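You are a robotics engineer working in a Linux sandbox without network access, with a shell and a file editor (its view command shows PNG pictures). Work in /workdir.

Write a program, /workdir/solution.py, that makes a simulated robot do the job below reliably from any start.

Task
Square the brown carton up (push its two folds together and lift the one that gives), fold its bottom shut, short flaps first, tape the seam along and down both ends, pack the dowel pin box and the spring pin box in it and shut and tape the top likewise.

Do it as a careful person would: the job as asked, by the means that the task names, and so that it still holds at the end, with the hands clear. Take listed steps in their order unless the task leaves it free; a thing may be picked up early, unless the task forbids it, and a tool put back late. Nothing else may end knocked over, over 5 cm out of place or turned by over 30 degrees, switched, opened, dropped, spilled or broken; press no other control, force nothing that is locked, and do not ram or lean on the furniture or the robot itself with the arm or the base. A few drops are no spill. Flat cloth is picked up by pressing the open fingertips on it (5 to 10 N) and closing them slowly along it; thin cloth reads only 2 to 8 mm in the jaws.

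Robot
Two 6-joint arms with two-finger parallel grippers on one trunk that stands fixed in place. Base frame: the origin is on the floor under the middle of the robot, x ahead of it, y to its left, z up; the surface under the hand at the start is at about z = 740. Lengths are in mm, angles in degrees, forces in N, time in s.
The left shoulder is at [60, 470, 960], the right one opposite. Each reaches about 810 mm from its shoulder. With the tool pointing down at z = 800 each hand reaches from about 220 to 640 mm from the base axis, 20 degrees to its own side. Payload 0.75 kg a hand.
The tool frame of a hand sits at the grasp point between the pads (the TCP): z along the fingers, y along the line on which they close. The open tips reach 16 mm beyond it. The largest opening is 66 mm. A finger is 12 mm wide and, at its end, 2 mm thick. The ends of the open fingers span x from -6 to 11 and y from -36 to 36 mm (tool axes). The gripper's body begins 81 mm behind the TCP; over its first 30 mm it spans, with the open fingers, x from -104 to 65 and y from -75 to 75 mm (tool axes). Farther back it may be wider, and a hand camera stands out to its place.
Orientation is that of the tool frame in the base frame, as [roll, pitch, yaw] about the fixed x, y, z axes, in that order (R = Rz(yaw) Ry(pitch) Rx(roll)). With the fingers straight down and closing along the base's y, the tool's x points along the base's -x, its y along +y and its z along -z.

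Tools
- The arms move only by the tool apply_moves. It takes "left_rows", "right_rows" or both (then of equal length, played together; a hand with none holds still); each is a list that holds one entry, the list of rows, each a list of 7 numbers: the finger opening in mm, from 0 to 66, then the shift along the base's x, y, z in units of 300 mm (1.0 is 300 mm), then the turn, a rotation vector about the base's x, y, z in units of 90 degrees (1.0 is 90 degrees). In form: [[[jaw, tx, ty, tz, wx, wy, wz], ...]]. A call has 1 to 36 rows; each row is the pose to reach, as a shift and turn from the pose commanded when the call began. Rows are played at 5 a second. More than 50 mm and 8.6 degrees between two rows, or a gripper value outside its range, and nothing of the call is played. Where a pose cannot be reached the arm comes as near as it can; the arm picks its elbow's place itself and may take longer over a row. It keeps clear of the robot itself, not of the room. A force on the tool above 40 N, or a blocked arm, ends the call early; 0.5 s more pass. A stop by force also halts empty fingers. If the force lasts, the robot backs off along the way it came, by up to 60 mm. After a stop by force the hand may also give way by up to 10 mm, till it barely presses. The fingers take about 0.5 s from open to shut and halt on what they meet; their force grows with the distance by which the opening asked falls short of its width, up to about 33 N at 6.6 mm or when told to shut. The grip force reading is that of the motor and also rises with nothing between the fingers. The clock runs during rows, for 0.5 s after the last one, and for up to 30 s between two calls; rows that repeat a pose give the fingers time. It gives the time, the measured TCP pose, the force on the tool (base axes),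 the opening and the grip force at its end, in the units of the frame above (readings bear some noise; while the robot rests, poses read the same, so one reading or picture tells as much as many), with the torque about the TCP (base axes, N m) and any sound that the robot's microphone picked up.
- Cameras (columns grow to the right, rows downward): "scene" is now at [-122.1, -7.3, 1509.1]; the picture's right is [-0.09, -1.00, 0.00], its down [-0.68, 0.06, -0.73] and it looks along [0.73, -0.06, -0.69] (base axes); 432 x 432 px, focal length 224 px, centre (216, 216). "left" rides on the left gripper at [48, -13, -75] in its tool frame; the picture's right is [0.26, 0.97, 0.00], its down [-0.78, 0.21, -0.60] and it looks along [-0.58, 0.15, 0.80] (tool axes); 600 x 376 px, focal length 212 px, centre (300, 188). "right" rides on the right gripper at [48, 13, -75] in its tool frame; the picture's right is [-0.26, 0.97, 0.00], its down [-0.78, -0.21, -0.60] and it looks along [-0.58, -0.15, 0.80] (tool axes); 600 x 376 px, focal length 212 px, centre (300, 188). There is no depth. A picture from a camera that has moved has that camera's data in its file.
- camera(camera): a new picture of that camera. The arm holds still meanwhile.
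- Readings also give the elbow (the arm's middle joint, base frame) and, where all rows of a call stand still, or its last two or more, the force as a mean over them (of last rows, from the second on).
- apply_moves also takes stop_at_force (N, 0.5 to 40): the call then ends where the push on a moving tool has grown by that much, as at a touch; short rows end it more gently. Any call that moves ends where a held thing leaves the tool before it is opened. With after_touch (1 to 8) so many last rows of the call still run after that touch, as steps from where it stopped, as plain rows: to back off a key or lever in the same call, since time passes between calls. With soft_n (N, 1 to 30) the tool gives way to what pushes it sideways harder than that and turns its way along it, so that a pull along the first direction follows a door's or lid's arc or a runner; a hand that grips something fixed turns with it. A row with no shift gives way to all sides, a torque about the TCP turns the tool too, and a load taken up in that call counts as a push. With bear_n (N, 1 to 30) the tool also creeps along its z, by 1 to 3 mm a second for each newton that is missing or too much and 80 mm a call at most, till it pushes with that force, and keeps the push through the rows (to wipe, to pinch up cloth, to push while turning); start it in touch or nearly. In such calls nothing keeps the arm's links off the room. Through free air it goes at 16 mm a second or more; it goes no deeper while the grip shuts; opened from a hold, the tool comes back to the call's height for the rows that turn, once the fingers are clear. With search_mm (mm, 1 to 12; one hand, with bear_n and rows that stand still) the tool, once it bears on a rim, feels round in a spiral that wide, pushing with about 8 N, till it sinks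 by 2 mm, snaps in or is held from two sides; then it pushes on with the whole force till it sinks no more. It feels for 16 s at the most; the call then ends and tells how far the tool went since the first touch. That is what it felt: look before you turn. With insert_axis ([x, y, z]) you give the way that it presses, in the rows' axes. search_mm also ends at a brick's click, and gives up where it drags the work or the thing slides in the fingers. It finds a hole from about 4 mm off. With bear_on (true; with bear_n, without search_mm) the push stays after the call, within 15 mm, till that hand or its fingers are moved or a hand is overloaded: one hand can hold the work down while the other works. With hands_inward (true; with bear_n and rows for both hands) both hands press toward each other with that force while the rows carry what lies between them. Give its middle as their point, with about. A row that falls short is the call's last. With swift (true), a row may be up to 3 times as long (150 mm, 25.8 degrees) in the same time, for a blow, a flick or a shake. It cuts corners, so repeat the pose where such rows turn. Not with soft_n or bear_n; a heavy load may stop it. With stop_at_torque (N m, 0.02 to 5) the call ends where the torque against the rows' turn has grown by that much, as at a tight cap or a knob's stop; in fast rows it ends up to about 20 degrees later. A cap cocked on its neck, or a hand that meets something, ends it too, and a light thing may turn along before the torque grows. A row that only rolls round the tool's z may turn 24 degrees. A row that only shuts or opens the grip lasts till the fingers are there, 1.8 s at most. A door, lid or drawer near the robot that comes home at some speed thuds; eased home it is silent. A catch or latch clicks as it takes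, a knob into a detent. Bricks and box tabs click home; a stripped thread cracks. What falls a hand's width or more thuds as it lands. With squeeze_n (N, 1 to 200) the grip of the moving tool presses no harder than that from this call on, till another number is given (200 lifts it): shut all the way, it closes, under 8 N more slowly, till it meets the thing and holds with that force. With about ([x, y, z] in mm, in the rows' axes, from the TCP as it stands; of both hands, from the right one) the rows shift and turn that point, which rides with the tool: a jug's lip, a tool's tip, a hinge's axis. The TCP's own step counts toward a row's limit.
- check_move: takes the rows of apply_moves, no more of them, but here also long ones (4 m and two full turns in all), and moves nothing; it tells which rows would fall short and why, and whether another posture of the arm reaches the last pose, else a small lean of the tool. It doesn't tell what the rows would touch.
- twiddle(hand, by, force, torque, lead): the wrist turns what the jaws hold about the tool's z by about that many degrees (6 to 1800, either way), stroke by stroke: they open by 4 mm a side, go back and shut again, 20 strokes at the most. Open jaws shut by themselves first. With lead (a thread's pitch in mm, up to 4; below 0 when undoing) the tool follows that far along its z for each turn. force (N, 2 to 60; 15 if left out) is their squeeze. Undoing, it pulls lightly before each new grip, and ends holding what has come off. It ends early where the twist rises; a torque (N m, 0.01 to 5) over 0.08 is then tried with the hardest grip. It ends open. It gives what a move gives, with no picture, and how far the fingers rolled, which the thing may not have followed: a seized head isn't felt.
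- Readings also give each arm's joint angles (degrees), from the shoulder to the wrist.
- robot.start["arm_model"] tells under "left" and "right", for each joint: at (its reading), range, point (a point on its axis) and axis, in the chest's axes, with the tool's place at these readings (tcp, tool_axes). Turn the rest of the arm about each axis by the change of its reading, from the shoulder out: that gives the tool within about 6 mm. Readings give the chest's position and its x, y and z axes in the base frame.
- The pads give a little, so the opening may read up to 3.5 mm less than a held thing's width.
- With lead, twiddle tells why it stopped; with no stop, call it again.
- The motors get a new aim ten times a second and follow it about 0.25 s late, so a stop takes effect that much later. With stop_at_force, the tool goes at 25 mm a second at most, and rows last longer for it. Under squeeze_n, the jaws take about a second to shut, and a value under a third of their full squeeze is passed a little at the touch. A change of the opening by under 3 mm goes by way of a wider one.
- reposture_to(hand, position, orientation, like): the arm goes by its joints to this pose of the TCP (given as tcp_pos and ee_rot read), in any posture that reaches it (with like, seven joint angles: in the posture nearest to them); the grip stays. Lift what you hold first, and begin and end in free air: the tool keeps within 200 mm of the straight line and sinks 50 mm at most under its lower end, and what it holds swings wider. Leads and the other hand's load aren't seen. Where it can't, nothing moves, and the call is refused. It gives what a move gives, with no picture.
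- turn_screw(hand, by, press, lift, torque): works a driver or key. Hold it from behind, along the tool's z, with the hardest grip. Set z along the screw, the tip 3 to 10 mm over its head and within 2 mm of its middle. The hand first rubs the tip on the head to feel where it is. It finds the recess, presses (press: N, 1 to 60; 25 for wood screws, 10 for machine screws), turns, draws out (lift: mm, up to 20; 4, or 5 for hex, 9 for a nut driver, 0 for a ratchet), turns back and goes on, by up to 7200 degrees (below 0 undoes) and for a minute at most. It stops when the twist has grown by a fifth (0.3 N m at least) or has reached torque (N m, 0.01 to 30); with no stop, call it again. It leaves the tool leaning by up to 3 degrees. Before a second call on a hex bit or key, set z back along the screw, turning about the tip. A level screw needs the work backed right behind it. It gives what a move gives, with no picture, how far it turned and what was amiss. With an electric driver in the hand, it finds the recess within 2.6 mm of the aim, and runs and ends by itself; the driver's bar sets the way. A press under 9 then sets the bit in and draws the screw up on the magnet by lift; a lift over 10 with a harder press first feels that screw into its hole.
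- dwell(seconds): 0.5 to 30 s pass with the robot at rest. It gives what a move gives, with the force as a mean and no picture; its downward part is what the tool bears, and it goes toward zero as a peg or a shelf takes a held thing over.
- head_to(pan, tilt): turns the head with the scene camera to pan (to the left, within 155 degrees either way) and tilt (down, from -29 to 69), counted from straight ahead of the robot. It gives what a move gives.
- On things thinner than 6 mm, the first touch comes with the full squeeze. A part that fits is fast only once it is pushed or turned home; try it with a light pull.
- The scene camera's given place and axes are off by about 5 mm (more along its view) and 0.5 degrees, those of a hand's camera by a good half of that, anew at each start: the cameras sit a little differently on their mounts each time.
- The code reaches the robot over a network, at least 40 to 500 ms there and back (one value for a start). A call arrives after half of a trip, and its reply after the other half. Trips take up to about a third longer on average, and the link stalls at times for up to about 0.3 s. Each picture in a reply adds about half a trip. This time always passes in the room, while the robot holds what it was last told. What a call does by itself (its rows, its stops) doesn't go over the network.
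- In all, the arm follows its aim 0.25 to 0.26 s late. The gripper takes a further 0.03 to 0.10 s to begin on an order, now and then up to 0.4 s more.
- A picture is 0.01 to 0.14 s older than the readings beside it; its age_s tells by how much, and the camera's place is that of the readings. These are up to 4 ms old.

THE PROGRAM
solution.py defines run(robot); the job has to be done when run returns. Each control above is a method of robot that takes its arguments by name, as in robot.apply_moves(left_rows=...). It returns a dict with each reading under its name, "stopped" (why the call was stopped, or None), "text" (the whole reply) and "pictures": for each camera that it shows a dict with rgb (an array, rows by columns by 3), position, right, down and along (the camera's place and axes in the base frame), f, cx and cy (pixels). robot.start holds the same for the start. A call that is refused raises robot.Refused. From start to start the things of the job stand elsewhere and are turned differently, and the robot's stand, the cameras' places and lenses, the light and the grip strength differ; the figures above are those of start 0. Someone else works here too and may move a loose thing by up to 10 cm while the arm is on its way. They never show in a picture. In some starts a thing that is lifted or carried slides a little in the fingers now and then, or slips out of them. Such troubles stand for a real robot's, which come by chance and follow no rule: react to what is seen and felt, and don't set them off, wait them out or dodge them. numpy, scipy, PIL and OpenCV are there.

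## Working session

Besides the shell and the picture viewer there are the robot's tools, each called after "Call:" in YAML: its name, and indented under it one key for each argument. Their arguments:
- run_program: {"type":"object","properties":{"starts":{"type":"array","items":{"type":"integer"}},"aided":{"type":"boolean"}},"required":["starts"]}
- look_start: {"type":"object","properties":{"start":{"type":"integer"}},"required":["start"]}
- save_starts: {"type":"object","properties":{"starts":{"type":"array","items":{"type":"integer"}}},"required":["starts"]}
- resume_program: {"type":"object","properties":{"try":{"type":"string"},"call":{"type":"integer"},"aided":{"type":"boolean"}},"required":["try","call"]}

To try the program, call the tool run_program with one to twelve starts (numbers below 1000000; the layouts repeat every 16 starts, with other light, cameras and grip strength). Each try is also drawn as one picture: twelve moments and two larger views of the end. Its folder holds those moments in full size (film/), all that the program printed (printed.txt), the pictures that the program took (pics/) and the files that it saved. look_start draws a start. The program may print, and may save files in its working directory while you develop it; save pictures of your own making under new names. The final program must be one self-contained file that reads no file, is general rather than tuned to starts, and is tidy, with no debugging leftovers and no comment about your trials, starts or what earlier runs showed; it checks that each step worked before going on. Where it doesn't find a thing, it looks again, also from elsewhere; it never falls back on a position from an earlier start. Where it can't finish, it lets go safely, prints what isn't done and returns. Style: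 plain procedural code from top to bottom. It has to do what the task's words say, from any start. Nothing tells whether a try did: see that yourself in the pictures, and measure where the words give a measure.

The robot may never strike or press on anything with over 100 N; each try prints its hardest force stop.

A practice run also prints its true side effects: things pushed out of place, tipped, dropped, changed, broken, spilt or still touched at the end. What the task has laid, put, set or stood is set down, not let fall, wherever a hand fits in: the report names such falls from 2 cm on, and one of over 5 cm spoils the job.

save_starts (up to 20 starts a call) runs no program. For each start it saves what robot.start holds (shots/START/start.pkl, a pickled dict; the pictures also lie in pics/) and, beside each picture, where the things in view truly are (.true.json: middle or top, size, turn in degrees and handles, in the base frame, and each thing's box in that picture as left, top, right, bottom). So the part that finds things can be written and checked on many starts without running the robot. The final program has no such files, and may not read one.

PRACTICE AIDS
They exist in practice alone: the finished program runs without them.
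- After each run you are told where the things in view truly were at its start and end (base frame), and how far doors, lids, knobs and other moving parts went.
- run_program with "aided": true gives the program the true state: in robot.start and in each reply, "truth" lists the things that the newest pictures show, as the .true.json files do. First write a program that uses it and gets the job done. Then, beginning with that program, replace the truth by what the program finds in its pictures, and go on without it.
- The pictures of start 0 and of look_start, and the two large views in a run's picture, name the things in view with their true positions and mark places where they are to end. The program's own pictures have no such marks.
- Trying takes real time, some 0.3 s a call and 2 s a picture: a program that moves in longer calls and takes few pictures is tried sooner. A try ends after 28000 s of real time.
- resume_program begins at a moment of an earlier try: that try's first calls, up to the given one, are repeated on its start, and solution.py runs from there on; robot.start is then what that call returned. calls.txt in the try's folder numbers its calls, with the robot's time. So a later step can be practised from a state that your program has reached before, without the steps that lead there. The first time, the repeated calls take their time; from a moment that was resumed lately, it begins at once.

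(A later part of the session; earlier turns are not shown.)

View /workdir/view/a.png

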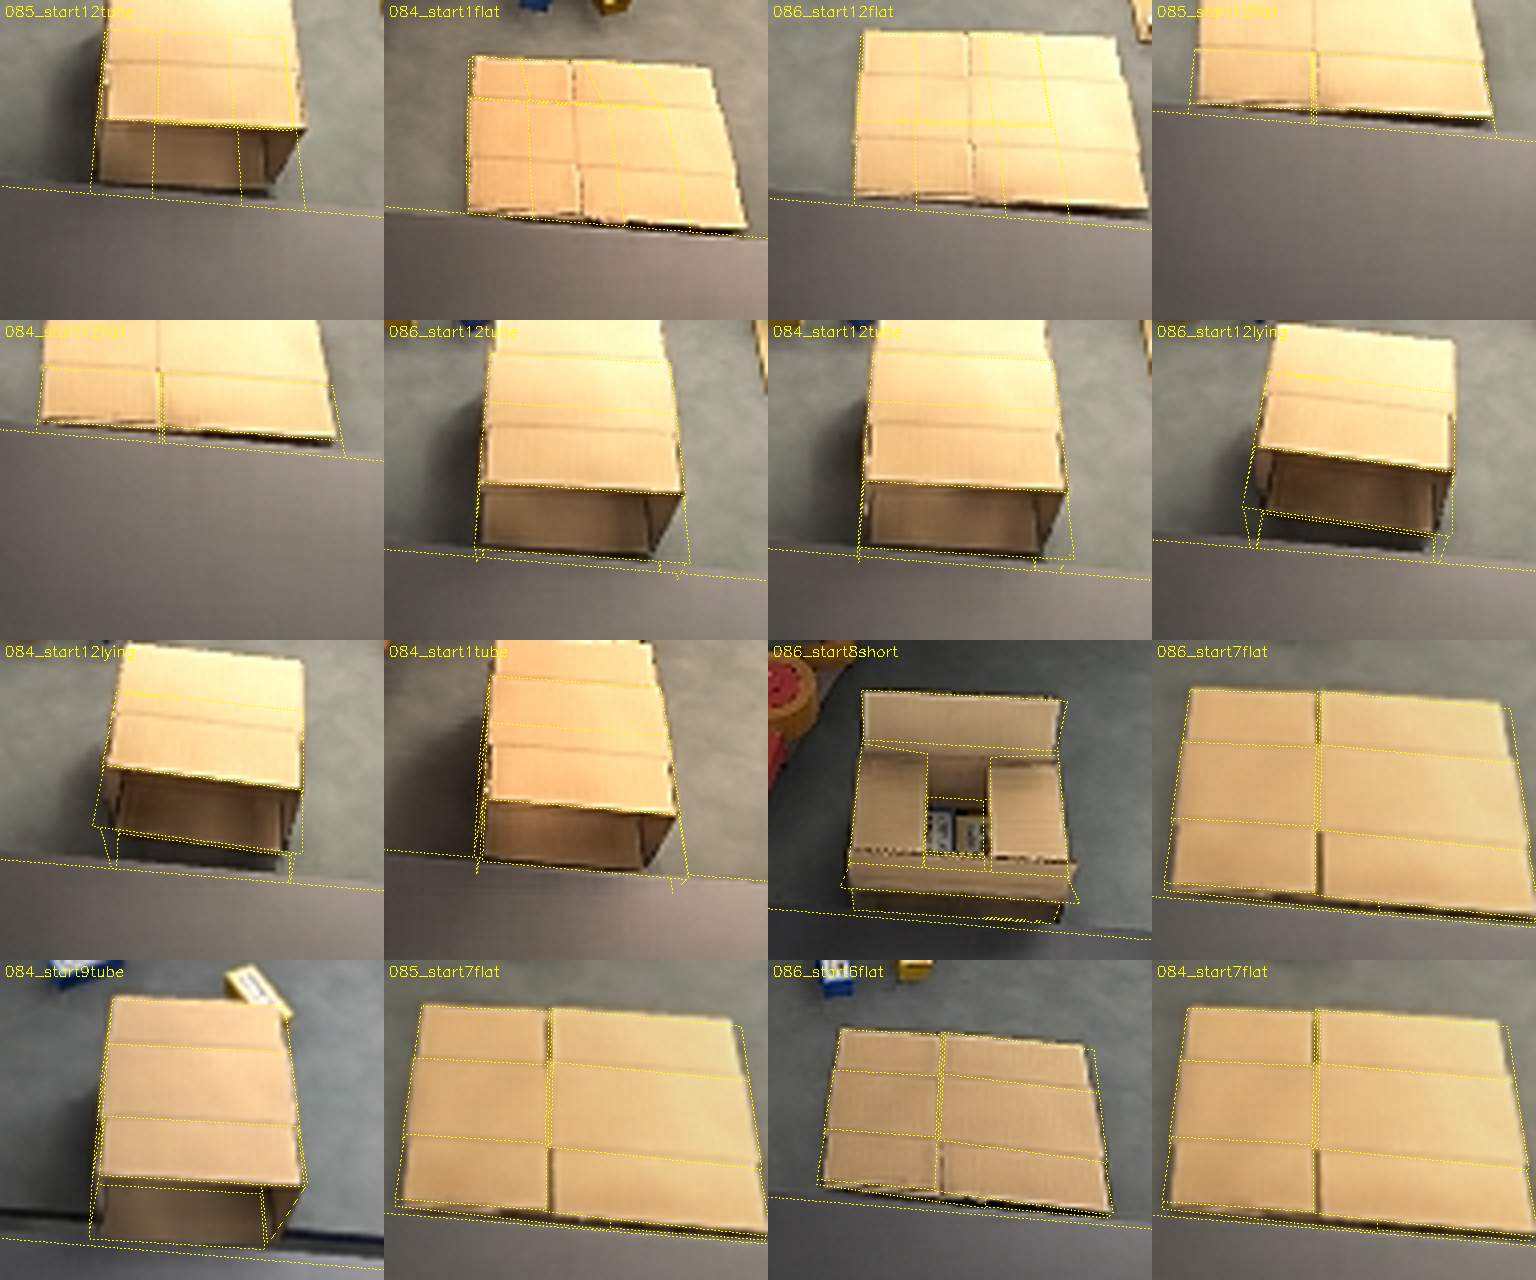

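```bash
cd /workdir && ls && ls exp tools && wc -l exp/*.py && cat tools/b.sh && cat exp/core.py
```

```text
__pycache__
exp
pics
runs
shots
solution.py
start0
tools
view
exp:
c1.py
c2.py
core.py
dev.py
e1.py
e10.py
e11.py
e12.py
e13.py
e14.py
e15.py
e16.py
e17.py
e18.py
e19.py
e2.py
e20.py
e21.py
e22.py
e23.py
e24.py
e25.py
e26.py
e27.py
e28.py
e29.py
e3.py
e30.py
e4.py
e5.py
e6.py
e7.py
e8.py
e9.py
job.py
job_old.py
kin.py
lib0.py
lib1.py
m1.py
see.py
steps.py

tools:
a1.py
a2.py
a3.py
b.sh
cl.py
clampdump.py
ctx.py
dry.py
force.py
g.py
handshape.py
lag.py
lag2.py
lag3.py
lag4.py
lag5.py
lat.sh
layouts.py
mont.py
moved.py
off.py
p.sh
plot.py
q.sh
rd.py
rect.py
s.sh
s2.sh
sq.py
sq2.py
stiff.py
t1.py
t2.py
t3.py
t4.py
t5.py
t6.py
t7.py
ts.py
u.py
v1.py
v2.py
v3.py
v4.py
v5.py
v6.py
v7.py
v7b.py
v8.py
v9.py
vdata.py
vlib.py
zoom.py
    16 exp/c1.py
    14 exp/c2.py
   355 exp/core.py
    81 exp/dev.py
    19 exp/e1.py
    22 exp/e10.py
    15 exp/e11.py
     9 exp/e12.py
    11 exp/e13.py
    24 exp/e14.py
    26 exp/e15.py
    13 exp/e16.py
    11 exp/e17.py
     8 exp/e18.py
    29 exp/e19.py
    17 exp/e2.py
     6 exp/e20.py
    16 exp/e21.py
    13 exp/e22.py
     8 exp/e23.py
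    14 exp/e24.py
    17 exp/e25.py
    33 exp/e26.py
    35 exp/e27.py
     6 exp/e28.py
     2 exp/e29.py
    27 exp/e3.py
    11 exp/e30.py
    30 exp/e4.py
    21 exp/e5.py
    14 exp/e6.py
    32 exp/e7.py
    18 exp/e8.py
    17 exp/e9.py
   648 exp/job.py
   226 exp/job_old.py
    67 exp/kin.py
    89 exp/lib0.py
    78 exp/lib1.py
    55 exp/m1.py
   189 exp/see.py
    55 exp/steps.py
  2397 total
#!/bin/bash
# build: b.sh eN [try call]
cd /workdir
if [ -n "$2" ]; then R="('$2',$3)"; else R=None; fi
(cat exp/core.py; echo "RESUME=$R"; cat exp/dev.py exp/steps.py exp/job.py exp/$1.py) > solution.py
python -m py_compile solution.py
import re
from itertools import product

import numpy as np
import cv2
from scipy.ndimage import map_coordinates
from scipy.optimize import least_squares
from scipy.spatial.transform import Rotation

X, Y, Z = np.eye(3)
HANDS = ("left", "right")
SIDE = {"left": 1, "right": -1}
SHOULDER = {h: np.array([60.0, 470 * SIDE[h], 960]) for h in HANDS}
LIMITS = np.array([[-172, 172], [-102, 68], [18, 175], [-172, 172], [-103, 124], [-172, 172]], float)
TOOL = np.array([[0, 0, 1], [0, 1, 0], [-1, 0, 0]], float)
SAG = np.array([0, 2.85, 1.05, 4.5, 1.3, 0])
FRICTION = np.array([0.15, 0.25, 0.36, 0.2, 0.27, 0.26])
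FRICTION_LOAD = np.array([0, 1.6, 0.47, 0.6, 0, 0])
GIVE = np.array([0.26, 0.19, 0.2, 0.65, 0.54, 4])
LOAD_BEND = np.array([0, 0, 0, 17.5, 16, 0])

state = {}
arms = {h: {"load": (0, np.zeros(3)), "trim": np.zeros(3), "push": np.zeros(3)} for h in HANDS}


class Trouble(Exception):
    """A step could not be done."""


def vec(*v):
    return np.array(v, float)


def unit(v):
    return np.asarray(v, float) / np.linalg.norm(v)


def turn(axis, degrees):
    return Rotation.from_rotvec(unit(axis) * np.radians(degrees)).as_matrix()


def rotvec(R):
    return Rotation.from_matrix(R).as_rotvec()


def matrix(w):
    return Rotation.from_rotvec(w).as_matrix()


def angle(R):
    return np.degrees(np.linalg.norm(rotvec(R)))


def sin(d):
    return np.sin(np.radians(d))


def cos(d):
    return np.cos(np.radians(d))


def heading(d):
    return vec(cos(d), sin(d), 0)


def bearing(v):
    return np.degrees(np.arctan2(v[1], v[0]))


def wrap(d, period=360):
    return (d + period / 2) % period - period / 2


def frame(z, y):
    z = unit(z)
    y = unit(y - z * (y @ z))
    return np.column_stack([np.cross(y, z), y, z])


def rx(d):
    return np.array([[1, 0, 0], [0, cos(d), -sin(d)], [0, sin(d), cos(d)]])


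def ry(d):
    return np.array([[cos(d), 0, sin(d)], [0, 1, 0], [-sin(d), 0, cos(d)]])


def rz(d):
    return np.array([[cos(d), -sin(d), 0], [sin(d), cos(d), 0], [0, 0, 1]])


# ---------------------------------------------------------------- arms

def links(hand, q):
    """TCP, tool axes, and each joint's axis and a point on it."""
    s = SIDE[hand]
    shoulder = SHOULDER[hand]
    upper = rz(-s * q[0]) @ ry(q[1])
    elbow = shoulder + upper @ [60, 0, 300]
    fore = upper @ ry(q[2] - 90)
    wrist = elbow + 300 * fore[:, 0]
    rolled = fore @ rx(-s * q[3])
    end = rolled @ ry(q[4]) @ rx(-s * q[5])
    axes = np.array([-s * Z, upper[:, 1], upper[:, 1], -s * fore[:, 0], rolled[:, 1], -s * end[:, 0]])
    return wrist + 200 * end[:, 0], end @ TOOL, axes, np.array([shoulder, shoulder, elbow, wrist, wrist, wrist])


def solve(hand, p, R, near=None, flip=False):
    """Joint angles for a pose, in the posture nearest to near; None if it is too far away."""
    s = SIDE[hand]
    w = p - 200 * R[:, 2] - SHOULDER[hand]
    d, a = np.linalg.norm(w), np.hypot(60, 300)
    c1, c2 = (a * a + d * d - 9e4) / (2 * a * d), (a * a + 9e4 - d * d) / (600 * a)
    if max(abs(c1), abs(c2)) > 1:
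        return None
    offset = np.degrees(np.arctan2(60, 300))
    q1 = np.degrees(np.arctan2(np.hypot(w[0], w[1]), w[2]) - np.arccos(c1)) - offset
    q2 = 180 - np.degrees(np.arccos(c2)) + offset
    M = (rz(bearing(w)) @ ry(q1 + q2 - 90)).T @ R @ TOOL.T
    q = vec(-s * bearing(w), q1, q2, -s * np.degrees(np.arctan2(M[1, 0], -M[2, 0])),
            np.degrees(np.arccos(np.clip(M[0, 0], -1, 1))), -s * np.degrees(np.arctan2(M[0, 1], M[0, 2])))
    both = [q, wrap(q * [1, 1, 1, 1, -1, 1] + [0, 0, 0, 180, 0, 180])]
    if near is None:
        return both[int(flip)]
    return min((near + wrap(c - near) for c in both), key=lambda c: np.abs(c - near).sum())


def slack(q):
    return -99 if q is None else np.minimum(q - LIMITS[:, 0], LIMITS[:, 1] - q).min()


def room(hand, poses, flip=False):
    """The least distance (degrees) from a joint's end, a straight wrist or a stretched elbow along a chain of poses."""
    q, least = None, 99
    for pose in poses:
        q = solve(hand, pose[0], pose[1], q, flip)
        least = min(least, slack(q))
        if q is None:
            break
        least = min(least, (-q[4] if flip else q[4]) - 5, (q[2] - 24) / 4)
    return least


def call(name, **args):
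    reply = getattr(state["robot"], name)(**args)
    if "left_tcp_pos" in reply:
        state["reading"] = reply
    return reply


def reading(hand, name):
    return np.array(state["reading"][hand + "_" + name], float)


def pose_of(hand):
    return reading(hand, "tcp_pos"), Rotation.from_euler("xyz", reading(hand, "ee_rot"), degrees=True).as_matrix()


def levers(hand, q, point, force=-Z):
    """The torque (N m) that a force at a point of the tool has about each joint."""
    p, R, axes, points = links(hand, q)
    return np.einsum("ij,ij->i", np.cross(p + R @ point - points, force), axes) / 1000


def joints(hand):
    """The measured joint angles, with the bend that the hand's load adds beyond the motors."""
    q = solve(hand, *pose_of(hand), reading(hand, "joint angles")[[0, 1, 3, 4, 5, 6]])
    mass, point = arms[hand]["load"]
    return q + mass * LOAD_BEND * levers(hand, q, point)


def felt(hand):
    return links(hand, joints(hand))[:2]


def goal_of(hand):
    return links(hand, arms[hand]["q"])[:2]


def lag(hand):
    return goal_of(hand)[0] - felt(hand)[0]


def adopt(hand):
    """Take the measured pose as both goal and command, as the robot does after a stop."""
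    arms[hand].update(q=joints(hand), sent=pose_of(hand), way=np.zeros(6), bias=np.zeros(6), trim=np.zeros(3),
                      push=np.zeros(3))


def command(hand):
    """The pose to ask for so that the soft joints come to rest at the goal."""
    arm = arms[hand]
    mass, point = arm["load"]
    own, load = levers(hand, arm["q"], -100 * Z), mass * levers(hand, arm["q"], point)
    droop = SAG * own + (9.81 * GIVE + LOAD_BEND) * load - GIVE * levers(hand, arm["q"], 16 * Z, arm["push"])
    q = arm["q"] + arm["bias"] - droop + (FRICTION + FRICTION_LOAD * np.abs(own + 0.5 * load)) * arm["way"]
    p, R = links(hand, np.clip(q, LIMITS[:, 0] - 2, LIMITS[:, 1] + 1))[:2]
    return p + arm["trim"], R


def between(a, b, t):
    return a[0] + (b[0] - a[0]) * t, matrix(rotvec(b[1] @ a[1].T) * t) @ a[1]


def steps(a, b, step, turn_step):
    return max(1, int(np.ceil(max(np.linalg.norm(b[0] - a[0]) / step, angle(b[1] @ a[1].T) / turn_step) - 1e-6)))


def play(plan, hold=0, pushes=None, may_stop=False, loose=False, **options):
    """Play equally long lists of joint goals; False if the robot stopped early and that was allowed.

    With loose, the rows go on when something slides out from between the fingers."""
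    rows = {h: [arms[h]["sent"]] for h in plan}
    count = len(next(iter(plan.values())))
    for k in range(count):
        aims = {}
        for h in plan:
            arm = arms[h]
            if pushes and h in pushes:
                arm["push"] = arm["push"] + (pushes[h] - arm["push"]) / (count - k)
            arm["way"] = np.clip(arm["way"] + (plan[h][k] - arm["q"]) / 0.15, -1, 1)
            arm["q"] = plan[h][k]
            aims[h] = command(h)
        n = max(steps(rows[h][-1], aims[h], 49, 8.4) for h in plan)
        for h in plan:
            last = rows[h][-1]
            rows[h] += [between(last, aims[h], (i + 1) / n) for i in range(n)]
    rows = {h: r[1:] + r[-1:] * hold for h, r in rows.items()}
    first = 0
    while first < len(next(iter(rows.values()))):
        args = {}
        for h, r in rows.items():
            p0, R0 = arms[h]["sent"]
            part = r[first:first + 36]
            args[h + "_rows"] = [[[float(arms[h]["jaw"]), *((p - p0) / 300).round(6).tolist(),
                                   *(rotvec(R @ R0.T) / (np.pi / 2)).round(6).tolist()] for p, R in part]]
            arms[h]["sent"] = part[-1]
        reply = call("apply_moves", **args, **options)
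        slipped = re.search(r"row (\d+).*left the tool", reply["stopped"] or "")
        if slipped and loose:
            for h in plan:
                arms[h]["sent"] = pose_of(h)
            first += int(slipped.group(1))
        elif reply["stopped"] or "out of reach" in reply["text"]:
            for h in plan:
                adopt(h)
            if may_stop:
                return False
            raise Trouble(reply["stopped"] or "a pose was out of reach")
        else:
            first += 36
    return True


def move(left=None, right=None, step=30, turn_step=6, hold=0, **options):
    """Straight moves through poses (position, axes); None keeps what the hand has."""
    routes = {h: r if isinstance(r, list) else [r] for h, r in zip(HANDS, (left, right)) if r is not None}
    plan = {h: [arms[h]["q"]] for h in routes}
    now = {h: goal_of(h) for h in routes}
    for k in range(max(map(len, routes.values()))):
        then = {}
        for h, r in routes.items():
            pose = (*r[min(k, len(r) - 1)], None, None)
            then[h] = tuple(now[h][i] if pose[i] is None else pose[i] for i in range(2))
        n = max(steps(now[h], then[h], step, turn_step) for h in routes)
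        for h in routes:
            for i in range(n):
                q = solve(h, *between(now[h], then[h], (i + 1) / n), plan[h][-1])
                if slack(q) < 0:
                    raise Trouble(f"the {h} hand cannot reach {then[h][0].round()}")
                plan[h].append(q)
        now = then
    return play({h: p[1:] for h, p in plan.items()}, hold, **options)


def shift(left=None, right=None, **options):
    return move(*[None if d is None else (goal_of(h)[0] + d,) for h, d in zip(HANDS, (left, right))], **options)


def posture(hand, pose, flip=False):
    q = solve(hand, *pose, flip=flip)
    if slack(q) < 0:
        raise Trouble(f"the {hand} hand cannot reach {pose[0].round()}")
    return q


def sweep(ends):
    """Go to joint angles through free air: the TCP along a line where it can, the wrist by its joints."""
    lines = {h: (goal_of(h)[0], links(h, q)[0]) for h, q in ends.items()}
    n = 1 + int(max(max(np.abs(q - arms[h]["q"]).max() / 7, np.linalg.norm(lines[h][1] - lines[h][0]) / 35)
                    for h, q in ends.items()))
    plan = {h: [] for h in ends}
    for h, (p0, p1) in lines.items():
        for t in np.arange(1, n + 1) / n:
            mixed = arms[h]["q"] + (ends[h] - arms[h]["q"]) * t
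            for _ in range(3):
                tcp, _, axes, points = links(h, mixed)
                J = np.radians(np.cross(axes[:3], tcp - points[:3]).T)
                mixed[:3] += np.linalg.solve(J.T @ J + 0.3 * np.eye(3), J.T @ (p0 + (p1 - p0) * t - tcp))
                mixed = np.clip(mixed, LIMITS[:, 0], LIMITS[:, 1])
            plan[h].append(mixed)
    return play(plan)


def swing(left=None, right=None, flip=False):
    return sweep({h: posture(h, pose, flip) for h, pose in zip(HANDS, (left, right)) if pose is not None})


def repose(hand, q, splits=3):
    """Let the robot go to joint angles by its own way, in parts if it must; this also sets its command anew."""
    arm = arms[hand]
    before = dict(arm)
    arm.update(way=np.clip((q - arm["q"]) / 0.15, -1, 1), q=q, bias=np.zeros(6), trim=np.zeros(3), push=np.zeros(3))
    p, R = arm["sent"] = command(hand)
    try:
        call("reposture_to", hand=hand, position=p.tolist(), like=np.insert(q, 2, 0).tolist(),
             orientation=Rotation.from_matrix(R).as_euler("xyz", degrees=True).tolist())
    except state["robot"].Refused as refusal:
        arm.update(before)
        if not splits:
            raise Trouble(f"the {hand} arm cannot change its posture") from refusal
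        midway = (q + arm["q"]) / 2
        midway[4] = np.copysign(max(abs(midway[4]), 25), q[4])
        repose(hand, midway, splits - 1)
        repose(hand, q, splits - 1)


def settle(*hands, tolerance=2, tries=2):
    """Take out what is left between goal and reading, in free air."""
    for _ in range(tries):
        off = [h for h in hands if np.linalg.norm(lag(h)) > tolerance]
        if not off:
            return
        for h in off:
            arm = arms[h]
            error = arm["q"] - joints(h)
            matters = np.abs(error) > [0.12, 0.12, 0.15, 0.3, 0.3, 0.5]
            arm["bias"] = arm["bias"] + 0.7 * error * matters
            arm["way"] = np.where(matters, np.sign(error), arm["way"])
        play({h: [arms[h]["q"]] for h in off})


def jaws(left=None, right=None, wait=3, **options):
    hands = [h for h, j in zip(HANDS, (left, right)) if j is not None]
    for h, j in zip(HANDS, (left, right)):
        if j is not None:
            arms[h]["jaw"] = j
    return play({h: [arms[h]["q"]] for h in hands}, wait, **options)



def press(left=None, right=None, rows=5, hold=0):
    """Let the hands push with these forces (N) where they stand, raising them row by row."""
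    ends = {h: f for h, f in zip(HANDS, (left, right)) if f is not None}
    return play({h: [arms[h]["q"]] * rows for h in ends}, hold, ends)
```

```bash
cd /workdir && cat exp/see.py
```

```text
# ---------------------------------------------------------------- pictures

PLATE = np.array([[[173, -700, 835], [0, 1400, 0], [-500, 0, 0]]], float)
TABLE_SPOTS = np.array([[x, y, TABLE] for x in range(290, 660, 20) for y in range(-420, 300, 20)], float)


def view_of(picture):
    """A picture with its camera's geometry, and its colours as logarithms of ratios in which the table is grey."""
    axes = np.array([picture[k] for k in ("right", "down", "along")], float).T
    lens = np.array([[picture["f"], 0, picture["cx"] - 0.5], [0, picture["f"], picture["cy"] - 0.5], [0, 0, 1]])
    view = {"eye": vec(*picture["position"]), "matrix": lens @ np.linalg.inv(axes), "rgb": picture["rgb"].astype(np.float32)}
    logs = np.log(cv2.GaussianBlur(view["rgb"], (0, 0), 0.5) + 6)
    red, yellow = logs[..., 0] - logs[..., 1], logs[..., 1] - logs[..., 2]
    spots = project(view, TABLE_SPOTS[in_picture(view, TABLE_SPOTS)])
    colours = np.array([np.r_[sample(c, spots), 0] for c in (red, yellow)])
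    greyish = np.hypot(*colours) < 0.25
    view["red"], view["yellow"] = (c - np.median(k[greyish]) for c, k in zip((red, yellow), colours))
    view["light"] = np.log(view["rgb"].mean(2) + 10)
    return view


def project(view, points):
    seen = (points - view["eye"]) @ view["matrix"].T
    return seen[..., :2] / np.maximum(seen[..., 2:], 1)


def in_picture(view, points):
    pixels = project(view, points)
    ahead = (points - view["eye"]) @ view["matrix"][2] > 1
    return ahead & (pixels > 0).all(-1) & (pixels < view["rgb"].shape[1::-1]).all(-1)


def rays_of(view, pixels):
    return np.concatenate([pixels, np.ones_like(pixels[..., :1])], -1) @ np.linalg.inv(view["matrix"]).T


def at_height(view, pixels, height):
    rays = rays_of(view, pixels)
    return view["eye"] + rays * (view["eye"][2] - height) / np.maximum(-rays[..., 2:], 1e-3)


def all_pixels(view):
    return np.indices(view["rgb"].shape[:2])[::-1].transpose(1, 2, 0).astype(float)


def sample(image, pixels):
    return map_coordinates(image, [pixels[..., 1], pixels[..., 0]], order=1, mode="nearest")


def mesh(pixels, margin, spacing):
    """A slanting grid of places in a picture that covers these ones."""
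    slant = rz(14)[:2, :2]
    low, high = (pixels @ slant).min(0) - margin, (pixels @ slant).max(0) + margin
    return np.stack(np.meshgrid(*[np.arange(a, b, spacing) for a, b in zip(low, high)]), -1) @ slant.T


def evidence(strength, least, most):
    """From -1 to 1, whether a colour is there; at its borders the level lies midway between the two sides."""
    around = np.ones((5, 5), np.uint8)
    level = (np.minimum(cv2.dilate(strength, around), 2 * most) + np.maximum(cv2.erode(strength, around), 0)) / 2
    return np.clip((strength - np.clip(level, least, most)) / 0.15, -1, 1)


def blobs(view, mask, height, low, high):
    """The middles of a mask's patches that lie between two corners of the table, the largest first."""
    places = at_height(view, all_pixels(view), height)
    mask = mask & (places[..., :2] > low).all(-1) & (places[..., :2] < high).all(-1)
    count, labels = cv2.connectedComponents(mask.astype(np.uint8))
    sizes = np.bincount(labels[mask], minlength=count)
    return [places[labels == k].mean(0) for k in np.argsort(-sizes)[:4] if sizes[k] > 8]


def climb(worth, start, spread, rounds=14, crowd=32):
    """The parameters of the highest worth near a start, found by a shrinking crowd of guesses."""
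    random = np.random.default_rng(0)
    mean, spread = np.array(start, float), np.array(spread, float)
    shape, weights = np.eye(len(mean)), np.log(crowd // 4 + 1) - np.log(np.arange(1, crowd // 4 + 1))
    weights /= weights.sum()
    for _ in range(rounds):
        moves = random.standard_normal((crowd // 2, len(mean))) @ np.linalg.cholesky(shape).T
        moves = np.r_[moves, -moves]
        best = moves[np.argsort([-worth(mean + spread * m) for m in moves])[:len(weights)]]
        mean = mean + spread * (weights @ best)
        shape = 0.55 * shape + 0.45 * (best.T * weights) @ best
    return mean


def scan(worth, guess, index, values):
    return max((np.r_[guess[:index], value, guess[index + 1:]] for value in values), key=worth)


# ---------------------------------------------------------------- finding the carton

def carton_facets(guess, lying, sealed):
    """Walls and flaps, each as a corner and two edges.

    A guess holds x, y, course, the angle between the walls, and how far the flaps of the end that is up (or toward
    the robot) are folded in: the left, near, right and far one, as they stand at a course of 90 degrees."""
    a, wall = heading(guess[2]), max(guess[3], 2)
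    c = np.cross(Z, a) if lying else Z
    centre = vec(*guess[:2], TABLE + 3.5 + 70 * sin(wall) if lying else HEIGHTS[1 if sealed else -1])
    slant = heading(wall)
    facets = []
    for fold, (middle, along, half, high) in zip(guess[4:], ((100 * X, slant, 70, SHORT_HINGE), (70 * slant, -X, 100, HALF_HIGH),
                                                             (-100 * X, -slant, 70, SHORT_HINGE), (-70 * slant, X, 100, HALF_HIGH))):
        out = vec(along[1], -along[0], 0)
        corner, edge = middle + 3 * out - (half + 3) * along, (2 * half + 6) * along
        facets += [(corner - high * Z, edge, 2 * high * Z),
                   (corner + high * Z + 2 * along, edge - 4 * along, FLAP * (cos(fold) * Z - sin(fold) * out)),
                   (corner - high * Z, edge, -FLAP * (out if sealed else Z))]
    return np.array(facets) @ np.array([a, np.cross(c, a), c]) + [centre, 0 * X, 0 * X]


def facet_seen(view, rays, facets):
    """For each ray (a column), the number from 1 of the nearest facet that it meets, or 0."""
    spans = (facets - [view["eye"], 0 * X, 0 * X]).transpose(0, 2, 1) + 1e-6 * np.eye(3)
    near, s, t = (np.linalg.inv(spans).transpose(1, 0, 2).reshape(-1, 3).astype(np.float32) @ rays).reshape(3, len(facets), -1)
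    near *= (np.minimum(s, t) >= 0) & (np.maximum(s, t) <= near)
    return np.concatenate([np.full_like(near[:1], 1e-9), near]).argmax(0)


def tan_of(view):
    """The evidence of brown card; the stronger colours of the tape roll and the yellow box count for neither side."""
    warm = view["red"] + view["yellow"]
    return evidence(warm, 0.2, 0.36) * np.clip((1.45 - warm) / 0.3, 0, 1) * (view["red"] < 0.7)


def carton_measure(view, shape, guess, margin, spacing, shading, edging):
    """A measure of how well a shape's outline, its edges and the shading of its faces match the picture near a guess."""
    facets = shape(guess)
    pixels = mesh(project(view, np.r_[facets[:, 0], facets.sum(1), facets[:, :2].sum(1), facets[:, ::2].sum(1)]), margin, spacing)
    rays = rays_of(view, pixels).reshape(-1, 3).T.astype(np.float32)
    tan, light = sample(tan_of(view), pixels), sample(view["light"], pixels)
    slope = cv2.GaussianBlur(cv2.dilate(np.hypot(*np.gradient(view["light"])), np.ones((3, 3), np.uint8)), (0, 0), 1)
    contrasts = [np.abs(np.diff(light, axis=k)) / np.delete(sample(slope, pixels) + 0.06, 0, k) - 0.15 * spacing for k in (0, 1)]
    weight = np.maximum(tan, 0).ravel()
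    shade = weight * (light.ravel() - np.average(light.ravel(), weights=weight + 1e-6))

    def measure(trial):
        seen = facet_seen(view, rays, np.r_[shape(trial), PLATE]) % 13
        grid = seen.reshape(tan.shape)
        faces = (np.bincount(seen, shade) ** 2 / (np.bincount(seen, weight) + 5))[1:].sum()
        edges = edging and sum(c[np.diff(grid, axis=k) != 0].sum() for k, c in enumerate(contrasts))
        return (tan[grid > 0].sum() + shading * faces) * spacing ** 2 + edging * edges

    return measure


def misfit(view, facets):
    """The share of a shape's outline in which the picture disagrees: no card inside it, or card next to it."""
    inside = facet_seen(view, rays_of(view, all_pixels(view)).reshape(-1, 3).T.astype(np.float32), np.r_[facets, PLATE]) % 13 > 0
    inside = inside.reshape(view["light"].shape).astype(np.uint8)
    core, near, wide = cv2.erode(inside, np.ones((3, 3))), cv2.dilate(inside, np.ones((5, 5))), cv2.dilate(inside, np.ones((19, 19)))
    tan = tan_of(view)
    return ((tan[core > 0] < -0.5).sum() + (tan[wide > near] > 0.3).sum()) / (inside.sum() + 1)


def fit_carton(view, lying, sealed, folds):
    """The guess that fits the picture best, with the flaps likely near these folds, and its misfit."""
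    def shape(trial):
        return carton_facets(trial, lying, sealed)

    def worth_near(guess, *how):
        measure = carton_measure(view, shape, guess, *how)
        return lambda trial: (measure(trial) - 6 * np.log1p(((trial[4:] - folds) / (3 if lying else 20)) ** 2).sum()
                              - (0 if lying and not sealed else (trial[3] - 90) / 4) ** 2)

    card = cv2.morphologyEx((tan_of(view) > 0.2).astype(np.uint8), cv2.MORPH_OPEN, np.ones((5, 5)))
    middles = blobs(view, card > 0, TABLE + 50, (120, -450), (720, 480))
    if not middles:
        return None, 1
    give = 1 if lying else 12
    walls = (4, 35, 85) if lying and not sealed else (90,)
    starts = [np.r_[middles[0][:2], course, wall, folds] for course in ((70, 115) if lying else (0, 45, 90, 135)) for wall in walls]
    rough = worth_near(starts[0], 24, 3, 3, 0)
    guess = max((climb(rough, start, (20, 20, 14, 12 if lying else 2, 1, 1, 1, 1), 7, 20) for start in starts), key=rough)
    guess = climb(worth_near(guess, 10, 1.8, 3, 0), guess, (8, 8, 4, 4, give, give, give, give), 12)
    fine = worth_near(guess, 7, 1, 1, 2)
    rivals = [guess]
    for step in () if lying else range(-24, 25, 6):
        rival = guess + step * np.r_[unit(guess[:2] - view["eye"][:2]), np.zeros(6)]
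        for index in (7, 5, 4, 6):
            rival = scan(fine, rival, index, np.arange(-75, 125, 7) if step == 0 else rival[index] + np.arange(-42, 43, 7))
        rivals.append(rival)
    rivals = sorted(rivals, key=fine)[-2:]
    guess = max((climb(fine, rival, (3, 2, 1.2, 1.5, *[0.4 * give] * 4), 12) for rival in rivals), key=fine)
    guess[2:4] = wrap(guess[2] - 65, 180) + 65, max(guess[3], 2)
    return guess, misfit(view, shape(guess))
```

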